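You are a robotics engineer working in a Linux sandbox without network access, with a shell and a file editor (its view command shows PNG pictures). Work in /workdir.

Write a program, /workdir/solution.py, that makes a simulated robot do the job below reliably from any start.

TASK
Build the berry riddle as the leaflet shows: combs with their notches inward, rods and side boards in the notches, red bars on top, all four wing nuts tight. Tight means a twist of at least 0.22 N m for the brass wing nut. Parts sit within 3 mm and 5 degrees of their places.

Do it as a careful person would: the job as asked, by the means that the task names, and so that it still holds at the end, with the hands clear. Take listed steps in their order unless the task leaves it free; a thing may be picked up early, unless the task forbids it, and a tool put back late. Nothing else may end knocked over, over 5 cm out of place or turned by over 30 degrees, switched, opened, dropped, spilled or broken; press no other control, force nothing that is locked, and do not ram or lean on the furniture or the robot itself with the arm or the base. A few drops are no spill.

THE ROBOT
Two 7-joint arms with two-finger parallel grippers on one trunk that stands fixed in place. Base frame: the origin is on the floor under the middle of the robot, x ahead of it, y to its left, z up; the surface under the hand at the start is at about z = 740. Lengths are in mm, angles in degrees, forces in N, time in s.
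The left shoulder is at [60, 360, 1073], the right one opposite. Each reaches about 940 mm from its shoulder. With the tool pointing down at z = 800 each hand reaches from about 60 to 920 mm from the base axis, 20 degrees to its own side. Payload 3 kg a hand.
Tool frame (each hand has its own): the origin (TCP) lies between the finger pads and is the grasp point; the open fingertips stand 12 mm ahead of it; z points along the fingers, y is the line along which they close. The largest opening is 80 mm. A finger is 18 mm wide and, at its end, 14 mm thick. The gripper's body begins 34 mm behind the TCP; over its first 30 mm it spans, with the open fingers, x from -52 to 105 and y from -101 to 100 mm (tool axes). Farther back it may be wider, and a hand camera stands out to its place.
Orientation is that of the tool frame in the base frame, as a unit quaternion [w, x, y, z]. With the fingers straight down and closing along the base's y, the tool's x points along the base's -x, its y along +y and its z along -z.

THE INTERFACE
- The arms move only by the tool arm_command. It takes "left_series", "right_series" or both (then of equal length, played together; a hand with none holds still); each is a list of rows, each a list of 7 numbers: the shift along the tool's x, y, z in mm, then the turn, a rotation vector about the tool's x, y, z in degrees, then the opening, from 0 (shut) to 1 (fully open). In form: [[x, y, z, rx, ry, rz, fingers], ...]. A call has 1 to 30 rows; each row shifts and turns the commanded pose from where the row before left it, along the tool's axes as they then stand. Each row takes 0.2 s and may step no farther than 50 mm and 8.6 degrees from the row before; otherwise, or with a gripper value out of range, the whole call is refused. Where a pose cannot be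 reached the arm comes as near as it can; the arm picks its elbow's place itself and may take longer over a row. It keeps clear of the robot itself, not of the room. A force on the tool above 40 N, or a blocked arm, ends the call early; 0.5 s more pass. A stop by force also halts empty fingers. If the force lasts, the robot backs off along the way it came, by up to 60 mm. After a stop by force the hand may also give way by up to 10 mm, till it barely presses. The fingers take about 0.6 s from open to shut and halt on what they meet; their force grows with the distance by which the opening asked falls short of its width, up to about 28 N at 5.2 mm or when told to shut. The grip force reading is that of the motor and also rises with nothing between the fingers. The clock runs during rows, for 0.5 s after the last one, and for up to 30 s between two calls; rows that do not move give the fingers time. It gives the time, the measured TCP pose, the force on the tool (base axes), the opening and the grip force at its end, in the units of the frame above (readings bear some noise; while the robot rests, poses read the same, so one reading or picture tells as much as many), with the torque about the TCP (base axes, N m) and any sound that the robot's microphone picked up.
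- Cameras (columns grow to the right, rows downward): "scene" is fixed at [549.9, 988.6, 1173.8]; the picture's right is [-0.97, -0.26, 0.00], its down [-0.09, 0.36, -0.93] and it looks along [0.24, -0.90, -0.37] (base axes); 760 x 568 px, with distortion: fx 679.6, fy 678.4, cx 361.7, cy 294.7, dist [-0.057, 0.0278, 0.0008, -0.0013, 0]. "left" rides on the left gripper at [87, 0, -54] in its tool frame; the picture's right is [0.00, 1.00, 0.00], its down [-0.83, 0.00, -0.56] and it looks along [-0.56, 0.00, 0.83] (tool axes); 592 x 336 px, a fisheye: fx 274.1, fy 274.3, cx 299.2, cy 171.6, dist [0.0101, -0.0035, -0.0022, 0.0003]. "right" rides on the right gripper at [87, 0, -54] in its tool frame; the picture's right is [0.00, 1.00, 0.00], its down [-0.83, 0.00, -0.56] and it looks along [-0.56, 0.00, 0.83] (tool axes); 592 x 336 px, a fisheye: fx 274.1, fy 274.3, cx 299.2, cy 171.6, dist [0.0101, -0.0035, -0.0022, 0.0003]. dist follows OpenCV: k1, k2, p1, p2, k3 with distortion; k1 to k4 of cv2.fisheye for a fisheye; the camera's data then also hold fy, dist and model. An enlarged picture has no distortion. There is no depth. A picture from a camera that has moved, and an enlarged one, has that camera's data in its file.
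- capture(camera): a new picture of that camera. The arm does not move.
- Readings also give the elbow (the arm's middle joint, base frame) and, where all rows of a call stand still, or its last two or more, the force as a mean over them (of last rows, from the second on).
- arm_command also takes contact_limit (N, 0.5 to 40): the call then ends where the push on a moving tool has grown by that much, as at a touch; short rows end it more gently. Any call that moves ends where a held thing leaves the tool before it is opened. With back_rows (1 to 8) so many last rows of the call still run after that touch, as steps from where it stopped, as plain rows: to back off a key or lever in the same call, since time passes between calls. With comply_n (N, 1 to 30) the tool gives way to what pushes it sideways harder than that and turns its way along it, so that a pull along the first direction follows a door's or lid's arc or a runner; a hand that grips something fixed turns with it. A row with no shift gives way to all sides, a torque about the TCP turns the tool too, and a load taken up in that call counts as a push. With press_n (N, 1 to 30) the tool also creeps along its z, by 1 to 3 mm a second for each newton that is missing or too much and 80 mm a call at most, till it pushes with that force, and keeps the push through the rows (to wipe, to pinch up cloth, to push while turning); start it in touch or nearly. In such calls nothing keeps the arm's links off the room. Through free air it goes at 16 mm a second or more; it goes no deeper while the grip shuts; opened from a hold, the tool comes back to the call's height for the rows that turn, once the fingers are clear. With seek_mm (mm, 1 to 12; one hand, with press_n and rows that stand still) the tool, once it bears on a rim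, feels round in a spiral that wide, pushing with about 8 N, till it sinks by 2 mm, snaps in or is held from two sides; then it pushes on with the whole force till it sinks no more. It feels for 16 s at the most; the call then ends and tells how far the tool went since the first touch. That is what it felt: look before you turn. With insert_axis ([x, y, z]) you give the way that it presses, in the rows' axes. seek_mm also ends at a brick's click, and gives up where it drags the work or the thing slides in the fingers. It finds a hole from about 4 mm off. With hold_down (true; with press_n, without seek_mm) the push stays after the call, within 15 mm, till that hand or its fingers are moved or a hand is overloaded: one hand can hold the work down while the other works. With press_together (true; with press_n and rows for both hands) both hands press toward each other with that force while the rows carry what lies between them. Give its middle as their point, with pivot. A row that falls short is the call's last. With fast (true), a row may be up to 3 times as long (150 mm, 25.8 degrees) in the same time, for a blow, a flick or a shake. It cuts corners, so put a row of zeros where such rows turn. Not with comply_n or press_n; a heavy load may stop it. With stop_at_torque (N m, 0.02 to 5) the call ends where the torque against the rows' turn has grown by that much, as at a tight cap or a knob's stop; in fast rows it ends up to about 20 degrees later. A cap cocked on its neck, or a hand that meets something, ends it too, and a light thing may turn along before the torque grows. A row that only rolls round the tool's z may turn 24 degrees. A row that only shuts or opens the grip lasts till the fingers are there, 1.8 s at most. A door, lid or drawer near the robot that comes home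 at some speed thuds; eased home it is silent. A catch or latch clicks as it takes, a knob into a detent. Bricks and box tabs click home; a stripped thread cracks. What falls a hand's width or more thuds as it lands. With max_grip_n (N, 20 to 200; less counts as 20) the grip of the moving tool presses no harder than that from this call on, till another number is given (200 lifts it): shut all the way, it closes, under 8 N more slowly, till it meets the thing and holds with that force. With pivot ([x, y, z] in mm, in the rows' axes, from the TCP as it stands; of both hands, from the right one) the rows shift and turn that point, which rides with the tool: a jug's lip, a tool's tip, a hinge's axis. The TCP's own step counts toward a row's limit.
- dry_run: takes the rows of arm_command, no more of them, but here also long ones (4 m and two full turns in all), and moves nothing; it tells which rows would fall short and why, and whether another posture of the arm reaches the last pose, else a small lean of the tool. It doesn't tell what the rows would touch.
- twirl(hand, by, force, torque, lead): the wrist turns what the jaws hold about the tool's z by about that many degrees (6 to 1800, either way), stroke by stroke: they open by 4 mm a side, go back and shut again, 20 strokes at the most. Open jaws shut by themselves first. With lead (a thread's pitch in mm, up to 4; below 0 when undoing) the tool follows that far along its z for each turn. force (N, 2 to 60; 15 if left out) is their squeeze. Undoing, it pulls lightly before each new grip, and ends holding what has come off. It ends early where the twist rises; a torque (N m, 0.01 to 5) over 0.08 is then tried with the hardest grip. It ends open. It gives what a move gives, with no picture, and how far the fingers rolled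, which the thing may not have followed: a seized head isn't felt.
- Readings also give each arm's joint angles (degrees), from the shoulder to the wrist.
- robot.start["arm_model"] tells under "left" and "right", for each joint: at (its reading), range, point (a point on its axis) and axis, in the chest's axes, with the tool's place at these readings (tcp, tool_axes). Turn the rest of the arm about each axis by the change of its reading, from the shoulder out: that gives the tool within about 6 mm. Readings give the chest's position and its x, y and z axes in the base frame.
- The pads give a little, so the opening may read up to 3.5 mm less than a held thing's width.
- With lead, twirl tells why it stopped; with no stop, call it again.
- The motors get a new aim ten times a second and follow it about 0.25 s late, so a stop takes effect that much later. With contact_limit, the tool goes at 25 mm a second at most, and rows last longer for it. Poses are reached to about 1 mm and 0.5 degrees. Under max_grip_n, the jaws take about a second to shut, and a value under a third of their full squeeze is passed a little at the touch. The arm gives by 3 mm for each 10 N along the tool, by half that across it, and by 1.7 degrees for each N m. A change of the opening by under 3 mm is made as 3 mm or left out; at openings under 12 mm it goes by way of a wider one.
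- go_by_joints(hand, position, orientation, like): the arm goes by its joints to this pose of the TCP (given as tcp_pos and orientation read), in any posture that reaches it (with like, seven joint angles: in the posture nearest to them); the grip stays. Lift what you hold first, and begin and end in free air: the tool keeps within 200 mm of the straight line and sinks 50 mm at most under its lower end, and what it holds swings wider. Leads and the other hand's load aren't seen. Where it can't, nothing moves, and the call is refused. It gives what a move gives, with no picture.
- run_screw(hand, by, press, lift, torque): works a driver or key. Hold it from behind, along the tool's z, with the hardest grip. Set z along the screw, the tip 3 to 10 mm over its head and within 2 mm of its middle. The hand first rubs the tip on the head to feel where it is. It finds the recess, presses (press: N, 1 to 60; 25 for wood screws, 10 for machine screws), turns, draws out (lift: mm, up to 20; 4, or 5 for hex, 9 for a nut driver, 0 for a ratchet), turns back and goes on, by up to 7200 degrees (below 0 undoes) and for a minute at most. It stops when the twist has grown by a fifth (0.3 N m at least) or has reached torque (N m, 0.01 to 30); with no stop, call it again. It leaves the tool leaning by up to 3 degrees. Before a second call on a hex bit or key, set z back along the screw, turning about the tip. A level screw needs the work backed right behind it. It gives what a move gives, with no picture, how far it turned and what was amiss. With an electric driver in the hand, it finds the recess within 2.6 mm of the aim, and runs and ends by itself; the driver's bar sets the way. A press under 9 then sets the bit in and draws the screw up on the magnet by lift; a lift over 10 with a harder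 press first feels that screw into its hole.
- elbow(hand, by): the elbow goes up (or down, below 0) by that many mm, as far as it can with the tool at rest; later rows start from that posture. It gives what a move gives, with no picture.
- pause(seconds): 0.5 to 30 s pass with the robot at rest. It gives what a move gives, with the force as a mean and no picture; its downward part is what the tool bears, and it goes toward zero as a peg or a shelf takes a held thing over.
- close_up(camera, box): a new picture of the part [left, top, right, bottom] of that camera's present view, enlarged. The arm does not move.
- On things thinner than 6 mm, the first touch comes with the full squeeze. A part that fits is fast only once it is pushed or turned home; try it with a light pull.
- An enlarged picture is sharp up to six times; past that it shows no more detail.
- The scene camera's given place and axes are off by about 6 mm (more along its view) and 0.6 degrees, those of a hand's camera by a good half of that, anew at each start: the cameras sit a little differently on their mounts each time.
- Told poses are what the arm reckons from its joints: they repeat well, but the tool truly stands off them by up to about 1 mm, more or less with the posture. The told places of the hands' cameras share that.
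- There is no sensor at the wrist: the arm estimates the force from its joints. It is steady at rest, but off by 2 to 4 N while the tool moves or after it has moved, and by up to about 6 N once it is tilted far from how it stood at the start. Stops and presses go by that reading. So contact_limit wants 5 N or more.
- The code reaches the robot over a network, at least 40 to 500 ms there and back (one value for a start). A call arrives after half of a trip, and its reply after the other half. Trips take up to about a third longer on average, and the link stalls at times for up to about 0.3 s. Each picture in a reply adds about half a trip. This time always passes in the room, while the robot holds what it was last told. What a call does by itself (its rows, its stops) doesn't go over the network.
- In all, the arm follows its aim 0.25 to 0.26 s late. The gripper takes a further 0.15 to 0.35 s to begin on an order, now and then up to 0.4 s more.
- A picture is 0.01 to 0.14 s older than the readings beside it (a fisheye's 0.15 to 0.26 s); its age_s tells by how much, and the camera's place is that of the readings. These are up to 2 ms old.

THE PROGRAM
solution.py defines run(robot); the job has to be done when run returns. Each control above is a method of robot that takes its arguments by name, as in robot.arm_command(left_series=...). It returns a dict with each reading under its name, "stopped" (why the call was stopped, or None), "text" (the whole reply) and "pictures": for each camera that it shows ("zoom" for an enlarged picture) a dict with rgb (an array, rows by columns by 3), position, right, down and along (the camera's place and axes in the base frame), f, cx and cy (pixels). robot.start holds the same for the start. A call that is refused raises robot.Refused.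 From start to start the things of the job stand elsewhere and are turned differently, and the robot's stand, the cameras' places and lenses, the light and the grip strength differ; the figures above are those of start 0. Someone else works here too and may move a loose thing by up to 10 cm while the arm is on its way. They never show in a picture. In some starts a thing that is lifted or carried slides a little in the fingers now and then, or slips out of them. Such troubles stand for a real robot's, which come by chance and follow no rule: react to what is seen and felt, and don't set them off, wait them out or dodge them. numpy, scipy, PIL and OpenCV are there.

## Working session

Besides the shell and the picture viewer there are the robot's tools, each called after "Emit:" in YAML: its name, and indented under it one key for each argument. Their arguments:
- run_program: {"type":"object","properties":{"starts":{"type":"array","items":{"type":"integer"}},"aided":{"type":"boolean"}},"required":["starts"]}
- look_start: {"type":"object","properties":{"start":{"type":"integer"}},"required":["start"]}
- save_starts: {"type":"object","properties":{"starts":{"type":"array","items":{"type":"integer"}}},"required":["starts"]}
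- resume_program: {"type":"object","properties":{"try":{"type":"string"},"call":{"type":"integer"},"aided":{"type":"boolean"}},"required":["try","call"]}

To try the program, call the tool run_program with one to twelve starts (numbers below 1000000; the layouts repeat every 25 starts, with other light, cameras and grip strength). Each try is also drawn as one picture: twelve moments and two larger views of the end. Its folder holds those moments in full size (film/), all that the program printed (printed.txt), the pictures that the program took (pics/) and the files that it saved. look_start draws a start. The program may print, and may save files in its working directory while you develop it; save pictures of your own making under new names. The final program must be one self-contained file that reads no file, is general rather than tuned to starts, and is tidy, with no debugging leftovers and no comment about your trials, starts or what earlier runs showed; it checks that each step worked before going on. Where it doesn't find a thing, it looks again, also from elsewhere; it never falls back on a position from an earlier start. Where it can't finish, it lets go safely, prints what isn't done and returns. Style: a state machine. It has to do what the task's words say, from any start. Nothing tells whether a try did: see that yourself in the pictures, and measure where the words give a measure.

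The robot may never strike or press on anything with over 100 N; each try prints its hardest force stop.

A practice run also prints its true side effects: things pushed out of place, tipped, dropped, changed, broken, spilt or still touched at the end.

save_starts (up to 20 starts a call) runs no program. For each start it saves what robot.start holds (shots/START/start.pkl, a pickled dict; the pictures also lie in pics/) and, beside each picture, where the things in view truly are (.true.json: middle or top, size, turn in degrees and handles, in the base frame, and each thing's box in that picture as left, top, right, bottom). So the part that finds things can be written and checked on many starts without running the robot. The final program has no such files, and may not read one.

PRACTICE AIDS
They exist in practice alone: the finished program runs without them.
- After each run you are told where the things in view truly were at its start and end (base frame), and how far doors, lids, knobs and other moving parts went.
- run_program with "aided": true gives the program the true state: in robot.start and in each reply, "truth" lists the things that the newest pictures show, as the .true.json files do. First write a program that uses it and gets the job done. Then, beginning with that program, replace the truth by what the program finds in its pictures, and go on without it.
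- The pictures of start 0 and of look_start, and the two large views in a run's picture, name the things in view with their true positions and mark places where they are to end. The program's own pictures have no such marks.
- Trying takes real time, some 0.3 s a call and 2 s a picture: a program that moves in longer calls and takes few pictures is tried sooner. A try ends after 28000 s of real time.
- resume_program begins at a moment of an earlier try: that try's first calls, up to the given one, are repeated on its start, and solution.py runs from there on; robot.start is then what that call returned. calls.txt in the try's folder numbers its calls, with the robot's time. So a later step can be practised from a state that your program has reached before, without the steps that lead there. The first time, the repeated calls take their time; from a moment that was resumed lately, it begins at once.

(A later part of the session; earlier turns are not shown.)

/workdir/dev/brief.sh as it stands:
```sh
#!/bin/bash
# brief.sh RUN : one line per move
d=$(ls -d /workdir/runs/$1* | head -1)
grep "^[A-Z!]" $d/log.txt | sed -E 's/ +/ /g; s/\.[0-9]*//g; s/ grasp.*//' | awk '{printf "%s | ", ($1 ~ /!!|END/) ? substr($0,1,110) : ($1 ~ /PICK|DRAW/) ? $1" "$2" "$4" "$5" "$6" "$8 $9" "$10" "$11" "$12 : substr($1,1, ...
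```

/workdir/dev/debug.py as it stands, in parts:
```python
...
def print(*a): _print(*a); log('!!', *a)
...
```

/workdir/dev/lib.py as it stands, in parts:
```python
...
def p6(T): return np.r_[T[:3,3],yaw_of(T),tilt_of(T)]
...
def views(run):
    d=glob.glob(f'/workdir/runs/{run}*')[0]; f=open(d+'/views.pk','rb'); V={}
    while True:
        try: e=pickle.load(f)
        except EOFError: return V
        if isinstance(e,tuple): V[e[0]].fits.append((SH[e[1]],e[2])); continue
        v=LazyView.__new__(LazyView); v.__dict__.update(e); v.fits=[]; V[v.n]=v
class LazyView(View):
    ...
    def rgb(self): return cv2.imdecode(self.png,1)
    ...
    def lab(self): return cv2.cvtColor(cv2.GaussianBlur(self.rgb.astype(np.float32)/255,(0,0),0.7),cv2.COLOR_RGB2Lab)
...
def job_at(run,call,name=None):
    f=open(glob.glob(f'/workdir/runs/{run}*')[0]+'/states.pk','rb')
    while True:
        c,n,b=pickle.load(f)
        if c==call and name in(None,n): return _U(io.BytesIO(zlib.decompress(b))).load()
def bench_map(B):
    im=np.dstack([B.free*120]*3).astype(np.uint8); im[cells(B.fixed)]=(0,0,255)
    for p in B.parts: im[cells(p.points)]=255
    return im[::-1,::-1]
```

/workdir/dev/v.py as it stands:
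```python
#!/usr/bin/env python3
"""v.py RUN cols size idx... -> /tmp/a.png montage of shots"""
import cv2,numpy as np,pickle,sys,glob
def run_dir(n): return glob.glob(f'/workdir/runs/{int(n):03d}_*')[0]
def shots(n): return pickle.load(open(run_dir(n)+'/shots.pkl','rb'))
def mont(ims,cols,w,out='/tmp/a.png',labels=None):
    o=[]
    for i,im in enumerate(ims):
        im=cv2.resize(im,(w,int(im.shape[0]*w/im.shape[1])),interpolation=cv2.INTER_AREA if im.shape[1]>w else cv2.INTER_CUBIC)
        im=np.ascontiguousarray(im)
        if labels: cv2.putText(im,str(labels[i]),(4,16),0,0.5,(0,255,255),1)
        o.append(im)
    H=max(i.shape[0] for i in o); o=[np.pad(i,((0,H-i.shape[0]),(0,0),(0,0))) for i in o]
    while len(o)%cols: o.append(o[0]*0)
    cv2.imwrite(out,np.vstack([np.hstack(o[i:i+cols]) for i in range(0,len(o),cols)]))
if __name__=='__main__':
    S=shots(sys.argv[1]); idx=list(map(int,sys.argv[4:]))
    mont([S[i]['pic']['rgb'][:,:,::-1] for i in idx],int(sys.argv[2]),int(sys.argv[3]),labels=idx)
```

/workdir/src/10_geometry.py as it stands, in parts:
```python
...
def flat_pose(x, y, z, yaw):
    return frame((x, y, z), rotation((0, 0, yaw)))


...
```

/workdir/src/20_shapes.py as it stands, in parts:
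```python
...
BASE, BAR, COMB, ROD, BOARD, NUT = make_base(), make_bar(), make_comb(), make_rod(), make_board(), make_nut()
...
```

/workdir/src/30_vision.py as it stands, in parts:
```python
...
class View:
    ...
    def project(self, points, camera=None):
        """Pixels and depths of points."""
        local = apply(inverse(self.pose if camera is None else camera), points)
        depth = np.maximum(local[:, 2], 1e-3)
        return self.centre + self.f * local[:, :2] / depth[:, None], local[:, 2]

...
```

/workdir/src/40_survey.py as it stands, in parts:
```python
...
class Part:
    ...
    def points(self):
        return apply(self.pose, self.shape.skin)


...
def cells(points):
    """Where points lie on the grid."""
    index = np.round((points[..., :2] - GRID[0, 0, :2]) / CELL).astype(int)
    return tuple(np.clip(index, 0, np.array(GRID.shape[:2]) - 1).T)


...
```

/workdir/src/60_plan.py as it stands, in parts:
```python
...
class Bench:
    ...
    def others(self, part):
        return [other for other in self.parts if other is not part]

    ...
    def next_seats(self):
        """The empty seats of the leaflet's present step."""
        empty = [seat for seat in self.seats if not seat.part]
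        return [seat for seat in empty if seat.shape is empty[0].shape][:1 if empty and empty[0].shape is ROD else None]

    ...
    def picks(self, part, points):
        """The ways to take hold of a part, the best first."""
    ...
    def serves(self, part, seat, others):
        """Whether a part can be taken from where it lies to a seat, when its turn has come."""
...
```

```bash
cd /workdir; for s in 7 9 10 11 6; do echo == $s; dev/brief.sh 025_start$s | grep -v "^PICK c[0-9]* r[0-9]* [a-z]* [a-z]* .[-0-9 ]*.\? | APPc[0-9]* | AIMc[0-9]* | ENTc[0-9]* | SEAc[0-9]* | CHEc[0-9]* | CHOc[0-9]* | $"; done
```

```text
== 7
CALc0 | CALc11 | SURc22 | CHOc31 | 
PICK c31 r103 right nut [678 -209 740 171 | PARc42 | CHOc50 | 
PICK c50 r126 left board [708-32 740 87 0 | PARc61 | CHOc69 | 
PICK c69 r143 right board [607-26 740 95 0 | PARc80 | !! PARK: the board met something over the table | RECc84 | PARc85 | RECc91 | SURc92 | CHOc101 | 
PICK c101 r202 right board [607-27 740 95 0 | PARc112 | CHOc120 | 
DRAW_BASE c120 r223 right base [846-14 740 92 0 | SURc132 | CHOc141 | 
PICK c220 r337 left rod [770388 758 0 0 | APPc230 | !! APPROACH: the part has slipped out of the left hand | RECc231 | CHEc231 | SURc235 | CHOc244 | 
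PICK c419 r550 right board [600 -363 740 89 | APPc430 | AIMc432 | ENTc435 | APPc438 | AIMc440 | ENTc445 | SEAc447 | CHEc450 | CHOc454 | 
PICK c481 r637 right bar [853 -302 740 0 | !! PICK: the part has slipped out of the right hand | RECc490 | CHEc490 | SURc494 | SURc503 | CHOc512 | 
!! no way is found to fetch the next part | RECc512 | CHEc512 | SURc516 | CHOc525 | 
!! no way is found to fetch the next part | RECc525 | CHEc525 | SURc529 | CHOc538 | 
!! no way is found to fetch the next part | FINc538 | !! Not done: a bar is not in its place | !! Not done: a nut is not in its place | !! Not done: a nut is not in its place | !! Not done: a nut is not in its place | !! Not done: a nut is not in its place | END c539 t957 r713 {'left': array([-3, 1, 3, -0, -0, 0]), 'right': array([ 1, -2, -3, 0, -0, 0])} | 
== 9
CALc0 | CALc11 | SURc22 | CHOc31 | 
PICK c31 r101 right nut [657 -209 740 -3 | PARc42 | CHOc50 | 
PICK c50 r122 right board [612 -116 740 92 | PARc60 | CHOc68 | 
PICK c68 r135 left board [648-25 740 88 0 | PARc79 | CHOc87 | 
DRAW_BASE c87 r151 right base [800-11 740 92 0 | SURc100 | CHOc109 | 
PICK c452 r549 right nut [690 -196 740 89 | APPc462 | AIMc464 | ENTc468 | APPc471 | AIMc473 | ENTc476 | SEAc478 | TIGc479 | CHOc527 | 
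PICK c527 r695 right nut [668 -308 740 9 | APPc538 | AIMc540 | ENTc543 | APPc546 | AIMc548 | ENTc552 | AIMc555 | ENTc560 | SEAc562 | TIGc563 | CHOc611 | 
PICK c611 r826 right nut [676 -252 740 -12 | APPc622 | AIMc624 | ENTc627 | APPc630 | AIMc632 | ENTc636 | AIMc639 | ENTc642 | SEAc644 | TIGc645 | CHOc700 | 
!! no way is found to fetch the next part | RECc700 | CHEc701 | SURc705 | CHOc714 | 
!! no way is found to fetch the next part | RECc714 | CHEc714 | SURc718 | CHOc727 | 
!! no way is found to fetch the next part | RECc727 | CHEc727 | SURc731 | CHOc740 | 
!! no way is found to fetch the next part | RECc740 | CHEc740 | SURc744 | CHOc753 | 
!! no way is found to fetch the next part | FINc753 | !! Not done: a nut is not in its place | END c754 t1321 r1065 {'left': array([-1, 0, -0, 0, 0, 0]), 'right': array([ 0 , -3, 0, 0, 0, 0])} | 
== 10
CALc0 | CALc11 | SURc22 | CHOc31 | 
PICK c31 r123 right nut [620 -215 740 163 | PARc42 | CHOc50 | 
!! no way is found to fetch the next part | RECc50 | SURc50 | CHOc59 | 
!! no way is found to fetch the next part | RECc59 | SURc59 | CHOc68 | 
!! no way is found to fetch the next part | RECc68 | SURc68 | CHOc77 | 
!! no way is found to fetch the next part | FINc77 | !! Not done: a comb is not in its place | !! Not done: a comb is not in its place | !! Not done: a rod is not in its place | !! Not done: a rod is not in its place | !! Not done: a rod is not in its place | !! Not done: a rod is not in its place | !! Not done: a rod is not in its place | !! Not done: a rod is not in its place | !! Not done: a ro
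== 11
CALc0 | CALc11 | SURc22 | CHOc31 | 
PICK c31 r106 right nut [672 -225 740 18 | PARc42 | CHOc50 | 
PICK c50 r132 left nut [616 -164 740 30 | PARc61 | CHOc69 | 
PICK c69 r150 left board [694-51 740 96 0 | PARc79 | CHOc87 | 
PICK c87 r164 right board [64025 740 94 0 | PARc98 | CHOc106 | 
DRAW_BASE c106 r180 left base [82918 739 92 0 | SURc119 | CHOc128 | 
PICK c458 r581 right nut [655 -297 740 37 | APPc468 | !! APPROACH: the part has slipped out of the right hand | RECc469 | CHEc469 | SURc473 | CHOc482 | 
PICK c482 r612 left nut [609201 740 90 0 | APPc492 | AIMc494 | ENTc497 | SEAc499 | TIGc500 | CHOc551 | 
PICK c551 r793 right nut [668 -423 740 142 | APPc562 | AIMc564 | ENTc567 | APPc570 | AIMc572 | ENTc575 | SEAc577 | TIGc578 | CHOc635 | 
PICK c635 r971 right nut [599 -220 740 119 | APPc646 | AIMc648 | ENTc651 | SEAc653 | TIGc654 | CHOc704 | 
!! no way is found to fetch the next part | RECc704 | CHEc705 | SURc709 | CHOc718 | 
!! no way is found to fetch the next part | RECc718 | CHEc718 | SURc722 | CHOc731 | 
!! no way is found to fetch the next part | RECc731 | CHEc731 | SURc735 | CHOc744 | 
!! no way is found to fetch the next part | RECc744 | CHEc744 | SURc748 | CHOc757 | 
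!! no way is found to fetch the next part | FINc757 | !! Not done: a nut is not in its place | END c758 t1483 r1240 {'left': array([-3, 3 , -2, -0, -0, -0 ]), 'right': array([-0, 0, 3, 0, -0, -0])} | 
== 6
CALc0 | CALc11 | SURc22 | CHOc31 | 
PICK c31 r100 right nut [705 -210 740 10 | PARc42 | CHOc50 | 
PICK c50 r124 right nut [642 -219 740 24 | PARc60 | CHOc68 | 
PICK c68 r140 left board [706-59 740 89 0 | PARc79 | CHOc87 | 
PICK c87 r155 left board [63118 740 93 0 | PARc97 | CHOc105 | 
DRAW_BASE c105 r171 right base [851-8 742 89 0] | SURc118 | CHOc127 | 
PICK c329 r446 left board [749152 740 0 0 | PARc339 | CHOc347 | 
!! no way is found to fetch the next part | RECc347 | CHEc347 | SURc351 | CHOc360 | 
PICK c492 r694 right nut [641 -279 740 8 | APPc502 | AIMc504 | ENTc510 | APPc513 | AIMc515 | ENTc518 | AIMc521 | ENTc524 | SEAc526 | TIGc527 | CHOc586 | 
PICK c586 r863 right nut [670 -221 740 119 | APPc597 | AIMc599 | ENTc603 | SEAc605 | TIGc606 | CHOc656 | 
PICK c656 r1009 right nut [639 -377 740 16 | APPc667 | AIMc669 | ENTc672 | SEAc674 | TIGc675 | CHOc733 | 
PICK c733 r1145 right nut [599 -184 740 61 | PARc744 | CHOc752 | 
PICK c752 r1161 left nut [611 -206 740 60 | APPc763 | AIMc765 | ENTc769 | APPc772 | AIMc774 | ENTc777 | SEAc779 | TIGc780 | CHOc833 | 
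FINc833 | END c835 t1635 r1313 {'left': array([ 3, 5, 2, -0, -0, -0]), 'right': array([-1, -2, -5, -0, 0, 0])} | 
```

```bash
cd /workdir; for s in 7 9 10 11 6; do echo == $s; grep "found" runs/025_start$s/log.txt | tail -2 | cut -c1-600; done; grep -n -A8 "PARK c80" runs/025_start7/log.txt | cut -c1-200; grep "snd" runs/025_start*/log.txt | cut -c1-200; cat > /tmp/t.py <<'E'
from lib import *
ims=[]
for s in (7,9,10,11):
    V=views(f'025_start{s}'); ks=[k for k in V if V[k].state=='SURVEY'][-4:]
    k=[k for k in ks if V[k].hand=='right'][0]; ims.append(V[k].rgb[:,:,::-1])
    if s==11: ims+= [V[k].rgb[:,:,::-1] for k in ks if V[k].hand=='right'][1:]; ims.append([V[k].rgb[:,:,::-1] for k in V if V[k].state=='CHECK'][-1])
mont(ims,3,590)
E
./py /tmp/t.py
```

```text
== 7
    found nut 619 -197 740 y61 t0; nut 673 -273 740 y22 t0; nut 651 -325 740 y16 t0
!! no way is found to fetch the next part
== 9
    found nut 625 -372 740 y168 t0
!! no way is found to fetch the next part
== 10
    found bar 840 -398 740 y172 t0; bar 857 -291 740 y-1 t0; comb 821 -242 740 y180 t0; comb 844 -194 740 y5 t0; rod 891 462 746 y159 t0; rod 770 347 758 y-0 t0; rod 770 221 758 y-0 t0; rod 769 183 758 y-0 t0; rod 770 262 758 y-0 t0; rod 770 303 758 y-0 t0; rod 770 388 758 y-0 t0; board 662 -37 740 y94 t0; board 624 35 740 y89 t0; nut 665 -394 740 y155 t0; nut 669 -323 740 y12 t0; nut 709 -283 740 y7 t0; nut 651 -222 740 y120 t0
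!! no way is found to fetch the next part
== 11
    found nut 660 -210 740 y35 t0
!! no way is found to fetch the next part
== 6
!! no way is found to fetch the next part
    found bar 890 -394 740 y18 t0; bar 809 -304 740 y175 t0; board 752 357 740 y90 t0; rod 769 183 760 y0 t0; board 600 298 740 y90 t0; nut 600 -185 740 y61 t0; nut 639 -377 740 y17 t0; nut 670 -221 740 y119 t0; nut 642 -280 740 y9 t0
59:PARK c80 t171 r151
60-    fit v28 board s0.93 n147 [-0.    0.02  0.07  0.01  0.05  0.01]
61-    stop c84 stopped in row 11 (right hand): the force on the tool changed by as much as was asked; the commanded pose now lies on the row's line, as far along as the tool got
62-    sink 45.4 [ 0.24 -0.62 -4.58 -0.03 -0.06 -0.12] F [1.  1.9 3.1]
63-!! PARK: the board met something over the table
64-RECOVER c84 t179 r156
65-PARK c85 t181 r157
66-    fit v29 board s0.96 n155 [-0.28  0.28 -2.8   0.48  0.16  0.06]
67-    stop c89 stopped in row 11 (right hand): the force on the tool changed by as much as was asked; the commanded pose now lies on the row's line, as far along as the tool got
```

View /tmp/a.png

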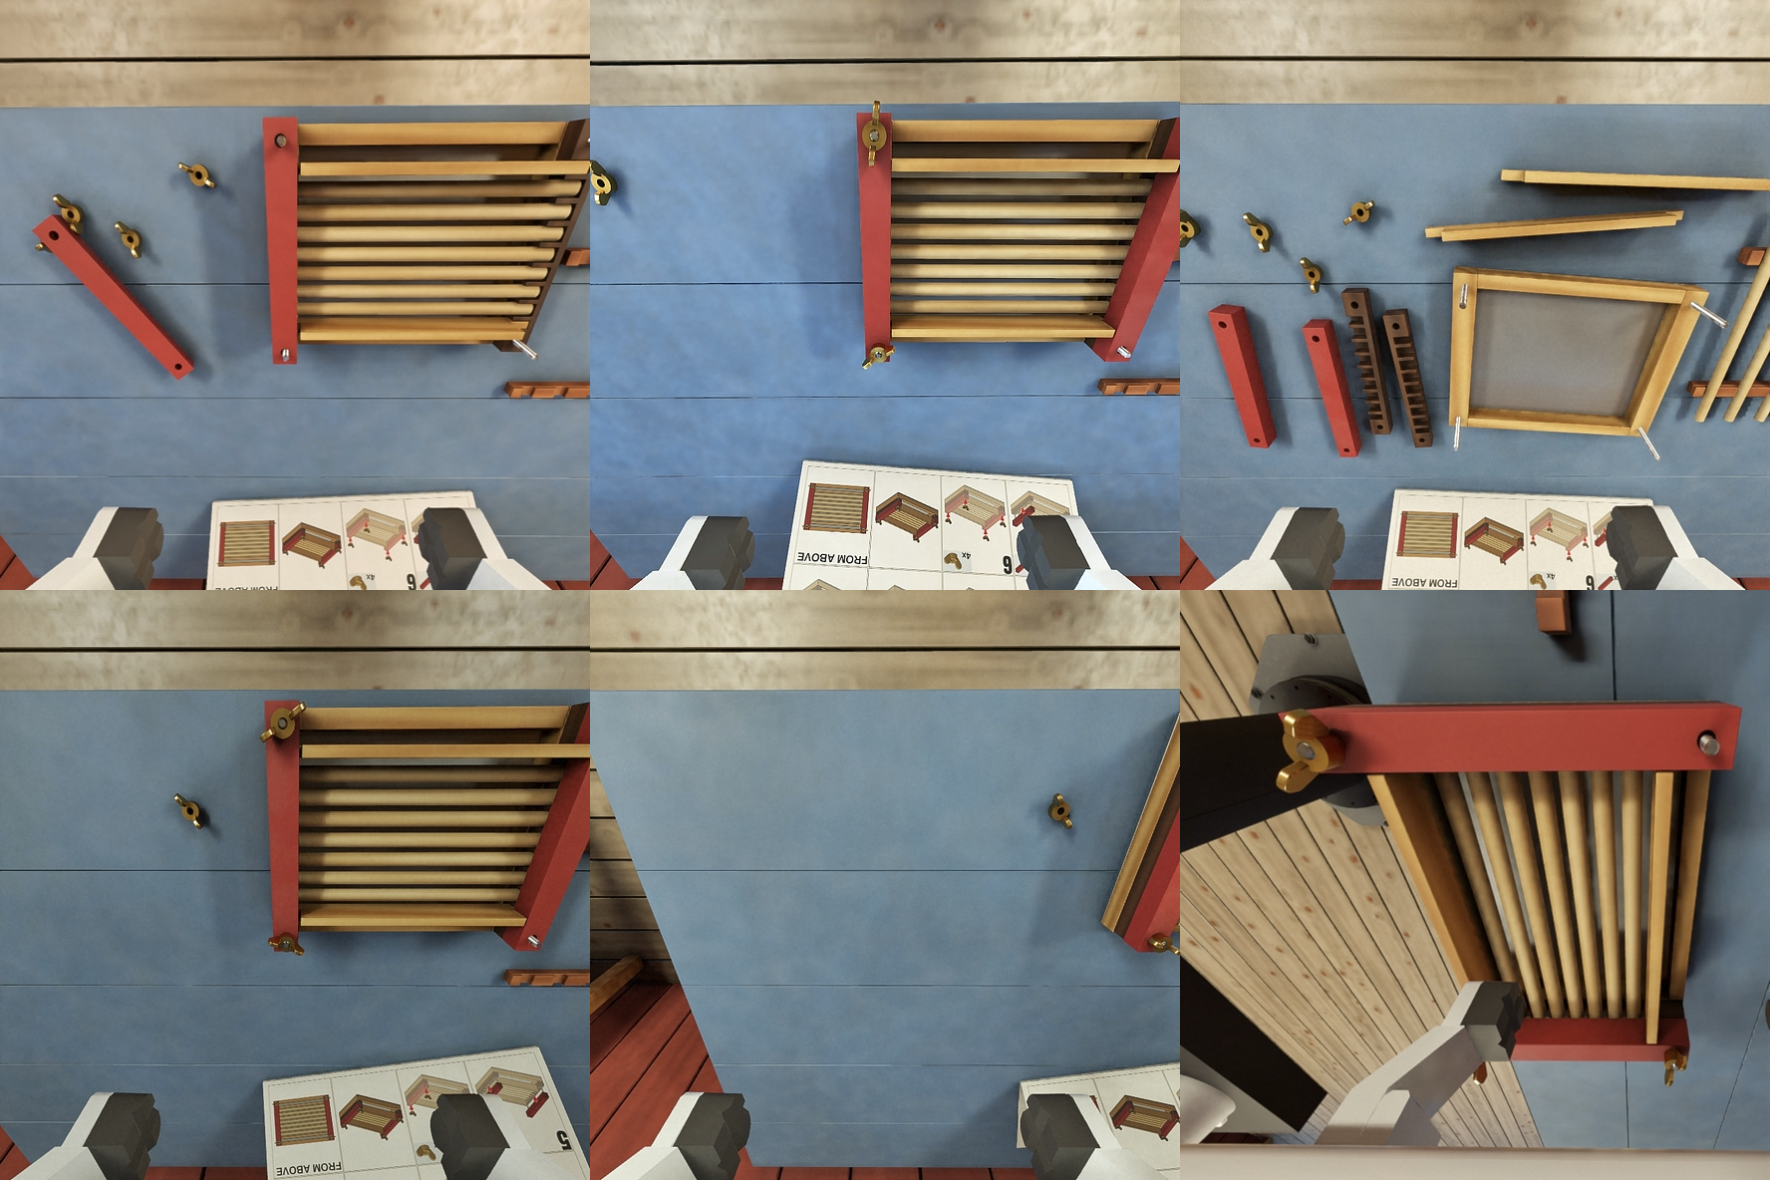

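```bash
cd /workdir && cat > /tmp/t.py <<'E'
from lib import *
import time
ims=[]
for s,c in ((9,700),(11,704),(10,50),(6,347)):
    J=job_at(f'025_start{s}',c,'CHOOSE'); B=J.bench
    print('==',s,p6(B.base.pose),p6(B.site),[(p.shape.name,p6(p.pose)[:4].round()) for p in B.loose])
    ims.append(bench_map(B))
    if s in (9,11):
        part=B.loose[0]; seat=B.next_seats()[0]
        print([ (m.arm.name,round(m.cost,1)) for m in B.picks(part,B.points(B.others(part)))[:8]])
        for x in (580,590,600,610,620,640):
          for y in (-200,-188,-176,176,188,200):
            print(x,y,B.free[cells(np.array([x,y,0.]))],[int(B.serves(Part(NUT,flat_pose(x,y,740,yaw)),seat,[])) for yaw in range(0,180,30)],end=' | ')
          print()
mont(ims,2,760)
E
./py /tmp/t.py; cat dev/plansim.py
```

```text
== 9 [681.11   0.02 740.02  89.51   0.  ] [679.   0. 740.  90.   0.] [('nut', array([ 626., -372.,  740.,  168.]))]
[('right', np.float64(7.3)), ('right', np.float64(8.6)), ('right', np.float64(13.3)), ('right', np.float64(14.5)), ('right', np.float64(14.6)), ('right', np.float64(15.8))]
580 -200 True [0, 1, 0, 0, 0, 0] | 580 -188 True [0, 0, 1, 0, 0, 0] | 580 -176 True [0, 0, 0, 0, 0, 0] | 580 176 True [0, 0, 0, 0, 0, 0] | 580 188 True [0, 0, 0, 1, 1, 0] | 580 200 True [0, 0, 0, 1, 1, 1] | 
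590 -200 True [0, 0, 1, 0, 0, 0] | 590 -188 True [0, 0, 1, 0, 0, 0] | 590 -176 True [0, 0, 0, 0, 0, 0] | 590 176 True [0, 0, 0, 0, 0, 0] | 590 188 True [0, 0, 0, 1, 1, 0] | 590 200 True [0, 0, 0, 1, 1, 0] | 
600 -200 True [0, 0, 1, 0, 0, 0] | 600 -188 True [0, 0, 1, 0, 0, 0] | 600 -176 True [0, 0, 0, 0, 0, 0] | 600 176 True [0, 0, 0, 0, 0, 0] | 600 188 True [0, 0, 0, 1, 1, 0] | 600 200 True [0, 0, 0, 1, 1, 0] | 
610 -200 True [0, 0, 1, 0, 0, 0] | 610 -188 True [0, 0, 1, 0, 0, 0] | 610 -176 True [0, 0, 0, 0, 0, 0] | 610 176 True [0, 0, 0, 0, 0, 0] | 610 188 True [0, 0, 0, 1, 1, 0] | 610 200 True [0, 0, 0, 1, 1, 0] | 
620 -200 True [0, 0, 1, 0, 0, 0] | 620 -188 True [0, 0, 0, 0, 0, 0] | 620 -176 True [0, 0, 0, 0, 0, 0] | 620 176 True [0, 0, 0, 0, 0, 0] | 620 188 True [0, 0, 0, 1, 0, 0] | 620 200 True [0, 0, 0, 1, 1, 0] | 
640 -200 True [0, 0, 0, 0, 0, 0] | 640 -188 True [0, 0, 0, 0, 0, 0] | 640 -176 True [0, 0, 0, 0, 0, 0] | 640 176 True [0, 0, 0, 0, 0, 0] | 640 188 True [0, 0, 0, 1, 0, 0] | 640 200 True [0, 0, 0, 1, 0, 0] | 
== 11 [680.91   1.02 740.    90.4    0.  ] [679.   0. 740.  90.   0.] [('nut', array([ 661., -210.,  740.,   35.]))]
[]
580 -200 True [0, 1, 0, 0, 0, 0] | 580 -188 True [0, 0, 1, 0, 0, 0] | 580 -176 True [0, 0, 0, 0, 0, 0] | 580 176 True [0, 0, 0, 0, 0, 0] | 580 188 True [0, 0, 0, 1, 1, 0] | 580 200 True [0, 0, 0, 1, 1, 1] | 
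590 -200 True [0, 0, 1, 0, 0, 0] | 590 -188 True [0, 0, 1, 0, 0, 0] | 590 -176 True [0, 0, 0, 0, 0, 0] | 590 176 True [0, 0, 0, 0, 0, 0] | 590 188 True [0, 0, 0, 1, 1, 0] | 590 200 True [0, 0, 0, 1, 1, 0] | 
600 -200 True [0, 0, 1, 0, 0, 0] | 600 -188 True [0, 0, 1, 0, 0, 0] | 600 -176 True [0, 0, 0, 0, 0, 0] | 600 176 True [0, 0, 0, 0, 0, 0] | 600 188 True [0, 0, 0, 1, 1, 0] | 600 200 True [0, 0, 0, 1, 1, 0] | 
610 -200 True [0, 0, 1, 0, 0, 0] | 610 -188 True [0, 0, 1, 0, 0, 0] | 610 -176 True [0, 0, 0, 0, 0, 0] | 610 176 True [0, 0, 0, 0, 0, 0] | 610 188 True [0, 0, 0, 1, 1, 0] | 610 200 True [0, 0, 0, 1, 1, 0] | 
620 -200 True [0, 0, 1, 0, 0, 0] | 620 -188 True [0, 0, 0, 0, 0, 0] | 620 -176 True [0, 0, 0, 0, 0, 0] | 620 176 True [0, 0, 0, 0, 0, 0] | 620 188 True [0, 0, 0, 1, 0, 0] | 620 200 True [0, 0, 0, 1, 1, 0] | 
640 -200 True [0, 0, 0, 0, 0, 0] | 640 -188 True [0, 0, 0, 0, 0, 0] | 640 -176 True [0, 0, 0, 0, 0, 0] | 640 176 True [0, 0, 0, 0, 0, 0] | 640 188 True [0, 0, 0, 1, 0, 0] | 640 200 True [0, 0, 0, 1, 0, 0] | 
== 10 [805.54 -11.52 740.01  85.63   0.  ] [679.   0. 740.  90.   0.] [('bar', array([ 840., -397.,  740.,  172.])), ('bar', array([ 857., -291.,  740.,   -1.])), ('comb', array([ 821., -241.,  740.,  180.])), ('comb', array([ 844., -194.,  740.,    5.])), ('rod', array([770., 388., 758., 180.])), ('rod', array([770., 303., 758.,  -0.])), ('rod', array([891., 462., 746., 159.])), ('rod', array([769., 183., 758.,  -0.])), ('rod', array([770., 347., 758.,  -0.])), ('rod', array([770., 262., 758.,  -0.])), ('rod', array([769., 221., 758., 180.])), ('board', array([661., -37., 740.,  94.])), ('board', array([624.,  35., 740.,  89.])), ('nut', array([ 665., -394.,  740.,  155.])), ('nut', array([ 669., -323.,  740.,   12.])), ('nut', array([ 709., -283.,  740.,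    7.])), ('nut', array([ 651., -221.,  740.,  120.]))]
== 6 [679.3   -2.5  740.07  89.62   0.  ] [679.   0. 740.  90.   0.] [('bar', array([ 890., -394.,  740.,   18.])), ('bar', array([ 809., -304.,  740.,  175.])), ('board', array([599., 297., 740.,  90.])), ('rod', array([768., 183., 760.,   0.])), ('board', array([751., 356., 740.,  90.])), ('nut', array([ 639., -377.,  740.,   17.])), ('nut', array([ 641., -280.,  740.,    8.])), ('nut', array([ 670., -221.,  740.,  118.])), ('nut', array([ 599., -185.,  740.,   63.]))]
from lib import *
import json,time,types
def setup(s):
    st=pickle.load(open(f'shots/{s}/start.pkl','rb')); rb=types.SimpleNamespace(start=st)
    cor={'left':np.eye(4),'right':np.eye(4)}; arms=[Arm(rb,n,dict(st),cor) for n in cor]
    seen={}
    for f in glob.glob(f'shots/{s}/pics/*.true.json'):
        d=json.load(open(f)); d=d['things'] if isinstance(d,dict) else d
        for t in d: seen[(t['name'],*t['centre'])]=t
    P=[Part(*p) for p in true_parts(seen.values())]
    B=Bench(arms); B.base=[p for p in P if p.shape is BASE][0]; B.loose=[p for p in P if p.shape is not BASE]
    x,y=GRID[...,0],GRID[...,1]; rails=((abs(x-700)<8)|(abs(x-840)<8))&(y>160)&(y<450)
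    B.free=(x>560)&(x<960)&(abs(y)<640)&~rails; B.fixed=GRID[rails]+16*Z
    return B
def desc(m): return '%s:%s o%.0f p%.0f g%.0f c%.0f'%(m.part.shape.name,m.arm.name[0],(inverse(m.grasp)[0,3]),np.degrees(np.arcsin(m.grasp[2,0])),m.gap-GRIPS[m.part.shape].width,m.cost)
def sim(s):
    B=setup(s); t=time.time(); out=[f'{s} n{len(B.loose)}']; B.choose_site(); out.append('y%.0f'%B.site[1,3])
    for _ in range(9):
        blk,rack=B.in_the_way(B.site)
        blk+=[p for p in B.loose if p.shape is NUT and p not in blk and not B.picks(p,B.points(B.built_before(NUT)))]
        if not blk: break
        for p in sorted(blk,key=lambda p:p.shape is not NUT):
            m=B.plan_park(p,B.seats_by_need(p)[0],B.base_sweep(B.site))
            if m: break
        if not m: out.append('NOPARK '+str([p.shape.name for p in blk])); break
        p.pose=m.goal; out.append('park %s %s (%.0f,%.0f,%.0f)'%(p.shape.name,m.arm.name[0],*m.goal[:2,3],yaw_of(m.goal)))
    m=B.plan_drag(); out.append('drag c%.0f'%m.cost if m else 'NODRAG'); B.set_base(B.site)
    for _ in range(25):
        seats=B.next_seats()
        if not seats: break
        have=[p for p in B.loose if p.shape is seats[0].shape]
        if not have: seats[0].part=Part(seats[0].shape,B.base.pose@seats[0].place); continue
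        m=B.plan_build(seats[:1] if seats[0].shape is ROD else seats)
        if m:
            m.seat.part=m.part; m.part.pose=m.goal; B.loose.remove(m.part)
            if m.cost-3*m.short>30: out.append(desc(m))
            continue
        for p in have:
            m=B.plan_park(p,seats[0])
            if m: break
        if not m: out.append('STUCK '+seats[0].shape.name); break
        p.pose=m.goal; out.append('relay %s %s (%.0f,%.0f,%.0f)'%(p.shape.name,m.arm.name[0],*m.goal[:2,3],yaw_of(m.goal)))
    return '; '.join(out)+' t%.0f'%(time.time()-t)
if __name__=='__main__':
    for s in (map(int,sys.argv[1:]) if sys.argv[1:] else range(25)): print(sim(s).replace('park ','').replace('board','bd'),flush=True)
```

View /tmp/a.png

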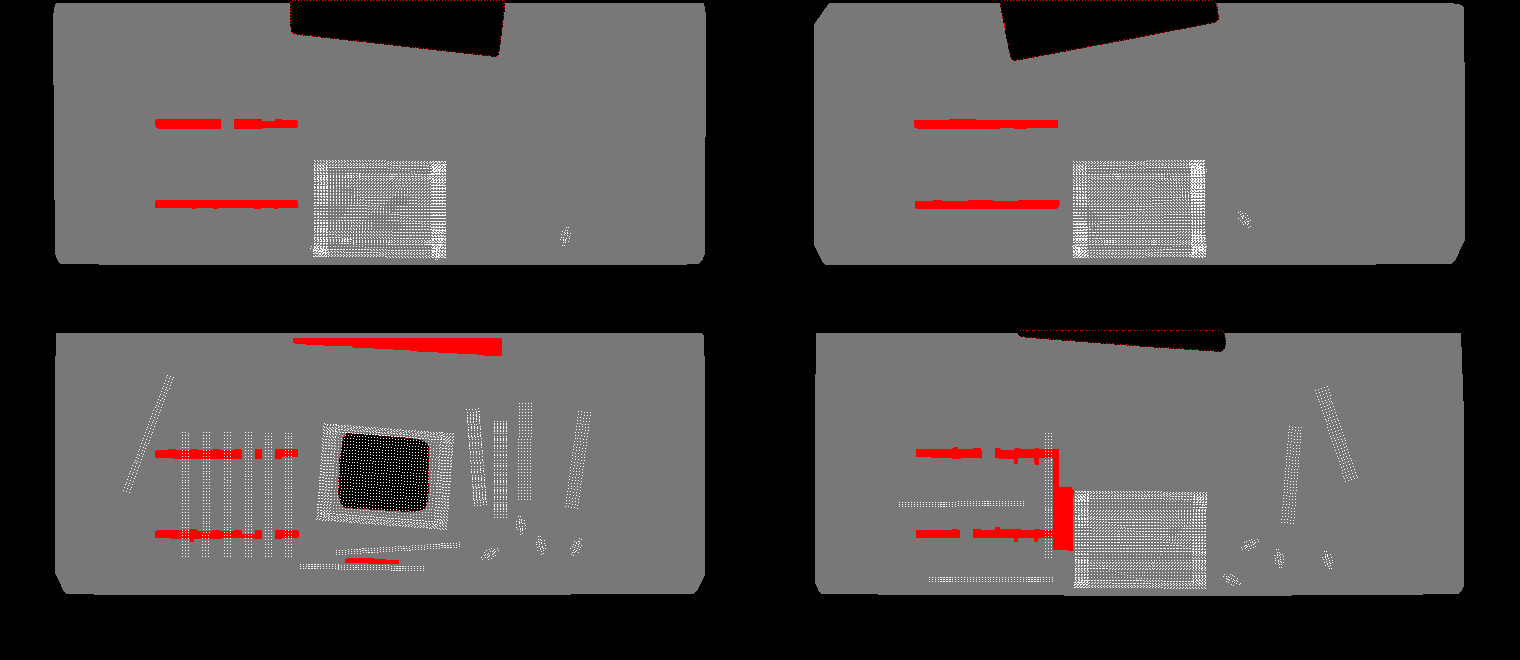

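```bash
cd /workdir && cat > /tmp/t.py <<'E'
from lib import *
ims=[]
for s,c,P in ((6,347,[(720,145),(800,168)]),(10,50,[(635,-20)])):
    J=job_at(f'025_start{s}',c,'CHOOSE'); B=J.bench; V=views(f'025_start{s}')
    ks=[k for k in V if V[k].state=='SURVEY']; ks=ks[4:8] if s==6 else ks[:4]
    for k in ks:
        v=V[k]; v.corrections=J.arms[0].corrections
        im=v.rgb[:,:,::-1].copy()
        for p in P:
            px=v.project(np.array([[*p,756.]]))[0][0]
            if (px>0).all() and (px<590).all(): print(s,k,p,v.lab[int(px[1]),int(px[0])]); cv2.circle(im,tuple(px.astype(int)),5,(0,255,0),1)
        for p in ((700,300),(840,320),(700,430)):
            px=v.project(np.array([[*p,752.]]))[0][0]
            if (px>0).all() and (px<590).all(): print('   rail',p,v.lab[int(px[1]),int(px[0])],end='')
        print(); ims.append(im)
mont(ims,4,450)
E
./py /tmp/t.py; for r in 9 6; do awk '/^PICK.*nut/{p=1} /^SEAT/{p=0} p&&/^AIM/{q=1} /^PICK/{q=0} p&&q' runs/025_start$r/log.txt | grep -v "riddle" | cut -c1-130; done | head -75
```

```text
6 38 (720, 145) [19.79  9.52 22.69]
6 38 (800, 168) [60.96  1.17  6.94]
   rail (840, 320) [51.23  7.66 30.59]

6 40 (720, 145) [5.29 5.75 6.59]
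6 40 (800, 168) [7.21 2.02 5.03]
   rail (700, 300) [36.88 14.28 24.78]   rail (840, 320) [20.12 14.72 18.48]
6 41 (720, 145) [40.72 15.55 32.55]
6 41 (800, 168) [13.81  4.2   6.08]
   rail (700, 300) [70.65  7.19 38.23]   rail (840, 320) [17.7  13.7  17.12]   rail (700, 430) [26.28 -0.56 -5.39]
10 11 (635, -20) [7.82 1.47 7.08]


10 13 (635, -20) [12.91  1.62  4.36]
   rail (700, 300) [18.63  7.73 10.58]   rail (840, 320) [37.26 19.11 25.77]
   rail (700, 300) [90.59  1.33 33.34]   rail (840, 320) [33.39 19.02 24.25]   rail (700, 430) [21.65  1.   -6.41]
AIM c122 t252 r225
    fit v41 comb s0.82 n183 [ 0.    0.01  0.04  0.02 -0.01 -0.  ]
    fit v41 stud s1.00 n48 [ 0.01  0.   -0.   -0.    0.   -0.  ]
    align [ 0.33 -0.36  0.31  0.27  0.14  0.1 ] -> [ 0.33 -0.36  0.31  0.27  0.14  0.1 ] 0
ENTER c125 t257 r228
    sink 14.0 [ 0.51 -0.45  0.63  0.27  0.16  0.07] F [-0.9 -0.9  1.1]
    fit v42 comb s0.82 n183 [ 0.01 -0.   -0.06 -0.02  0.03  0.  ]
AIM c464 t755 r563
    fit v147 nut s0.83 n93 [-0.13  0.04  0.05  0.17  0.15 -0.07]
    fit v147 stud s0.89 n41 [ 0.58 -0.84 -0.    0.    0.    0.  ]
    align [ 0.63  0.62  0.57 -0.11  0.08 -0.22] -> [ 0.3  -0.18 -0.42 -0.11  0.08 -0.07] 1
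ENTER c468 t762 r568
    stop c469 stopped in row 5 (right hand): the force on the tool changed by as much as was asked; the commanded pose now lies on
    sink 8.0 [ 0.95  0.23 -4.81 -0.13  0.1  -0.32] F [-0.5 -0.8  2.4]
    fit v148 nut s0.69 n78 [-0.29  0.05  0.18  0.42  0.06  0.57]
APPROACH c471 t765 r572
AIM c473 t768 r575
    fit v150 nut s0.69 n77 [ 0.43 -0.09 -0.25 -0.39  0.07  0.29]
    fit v150 stud s0.96 n49 [-0.62  0.83 -0.   -0.   -0.    0.  ]
    align [ 0.17  0.01  0.27  0.34 -0.08 -0.05] -> [ 0.17  0.01  0.27  0.34 -0.08 -0.05] 0
ENTER c476 t773 r579
    stop c477 stopped in row 6 (right hand): the force on the tool changed by as much as was asked; the commanded pose now lies on
    sink 8.0 [ 0.53  0.3   0.46  0.14 -0.12 -0.06] F [-1.4 -1.1  2.1]
    fit v151 nut s0.76 n87 [-0.32  0.03  0.13  0.39  0.53 -0.88]
AIM c540 t902 r705
    fit v158 nut s0.75 n86 [-0.73  0.03  0.49  0.42 -0.05 -0.22]
    fit v158 stud s0.89 n41 [-0.38 -0.47  0.    0.   -0.    0.  ]
    align [ 0.49  0.31 -0.18  0.04 -0.01  0.12] -> [ 0.49  0.31 -0.18  0.04 -0.01  0.12] 0
ENTER c543 t907 r709
    stop c544 stopped in row 4 (right hand): the force on the tool changed by as much as was asked; the commanded pose now lies on
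    sink 8.0 [ 0.48  0.13 -5.03  0.04  0.01  0.08] F [-1.6  0.7  3.6]
    fit v159 nut s0.75 n84 [ 0.08 -0.11 -0.07 -0.97  0.21  0.44]
APPROACH c546 t911 r711
AIM c548 t913 r714
    fit v161 nut s0.74 n84 [ 0.25  0.15 -0.15  0.97 -0.29 -0.41]
    fit v161 stud s0.88 n44 [-0.78 -0.59  0.    0.   -0.   -0.  ]
    align [ 0.34  0.79 -0.26 -0.32 -0.07  0.16] -> [-0.52  0.08  0.15 -0.32 -0.07  0.16] 1
ENTER c552 t919 r718
    stop c553 stopped in row 4 (right hand): the force on the tool changed by as much as was asked; the commanded pose now lies on
    sink 8.0 [-0.38  0.63 -5.42 -0.39  0.04  0.23] F [-1.8  0.1  2.5]
    fit v162 nut s0.76 n85 [-0.22 -0.08  0.11 -0.75  0.26  0.29]
AIM c555 t922 r721
    fit v163 nut s0.77 n87 [ 0.09  0.07 -0.02  0.69 -0.22 -0.39]
    fit v163 stud s0.93 n38 [ 0.01  0.16 -0.   -0.    0.    0.  ]
    align [ 0.85 -0.37  0.56  0.15 -0.28 -0.24] -> [ 0.31 -0.22  0.06  0.32  0.01  0.12] 2
ENTER c560 t929 r725
    stop c561 stopped in row 6 (right hand): the force on the tool changed by as much as was asked; the commanded pose now lies on
    sink 8.0 [ 0.7   0.3   0.79  0.2  -0.    0.06] F [-0.9  0.1  1.3]
    fit v164 nut s0.75 n85 [-0.52  0.09  0.23  0.24  0.42  0.52]
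AIM c624 t1059 r837
    fit v171 nut s0.78 n87 [-0.67 -0.    0.46  0.04 -0.2  -1.19]
    fit v171 stud s1.00 n45 [-0.73 -0.18  0.    0.   -0.    0.  ]
    align [-0.17 -0.45 -0.36 -0.16  0.05  0.31] -> [-0.17 -0.45 -0.36 -0.16  0.05  0.31] 0
ENTER c627 t1064 r840
    stop c628 stopped in row 4 (right hand): the force on the tool changed by as much as was asked; the commanded pose now lies on
    sink 8.0 [-0.32 -0.58 -4.97 -0.11  0.03  0.29] F [-0.9  1.   3.6]
    fit v172 nut s0.77 n85 [ 0.6   0.01 -0.43 -0.15  0.23  0.8 ]
APPROACH c630 t1067 r844
AIM c632 t1070 r847
    fit v174 nut s0.76 n84 [-0.56 -0.01  0.4   0.12 -0.27 -0.84]
    fit v174 stud s1.00 n51 [-0.38 -0.74  0.    0.   -0.   -0.  ]
    align [-1.18  0.66 -0.52  0.11  0.24 -0.23] -> [ 0.33 -0.02 -0.22  0.11  0.24 -0.23] 1
ENTER c636 t1077 r852
    stop c637 stopped in row 5 (right hand): the force on the tool changed by as much as was asked; the commanded pose now lies on
    sink 8.0 [-0.85  0.63 -5.31  0.12  0.23 -0.47] F [-0.7 -0.1  0.9]
    fit v175 nut s0.74 n82 [-0.38 -0.01  0.19 -0.11  0.26  0.33]
AIM c639 t1080 r856
    fit v176 nut s0.76 n84 [ 0.23  0.   -0.13 -0.03 -0.08  0.05]
    fit v176 stud s0.98 n45 [ 0.06  0.18 -0.   -0.    0.    0.  ]
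    align [ 0.06 -0.25  0.51  0.13 -0.27 -0.14] -> [ 0.06 -0.25  0.51  0.13 -0.27 -0.14] 0
ENTER c642 t1083 r858
    sink 8.0 [ 0.07 -0.43  0.4   0.09 -0.29 -0.14] F [-1.7 -0.7  2.4]
    fit v177 nut s0.64 n73 [ 0.11 -0.04 -0.12 -0.2   0.79  1.34]
AIM c140 t302 r239
    fit v46 comb s0.85 n190 [ 0.07  0.03 -0.01  0.05 -0.04 -0.01]
```

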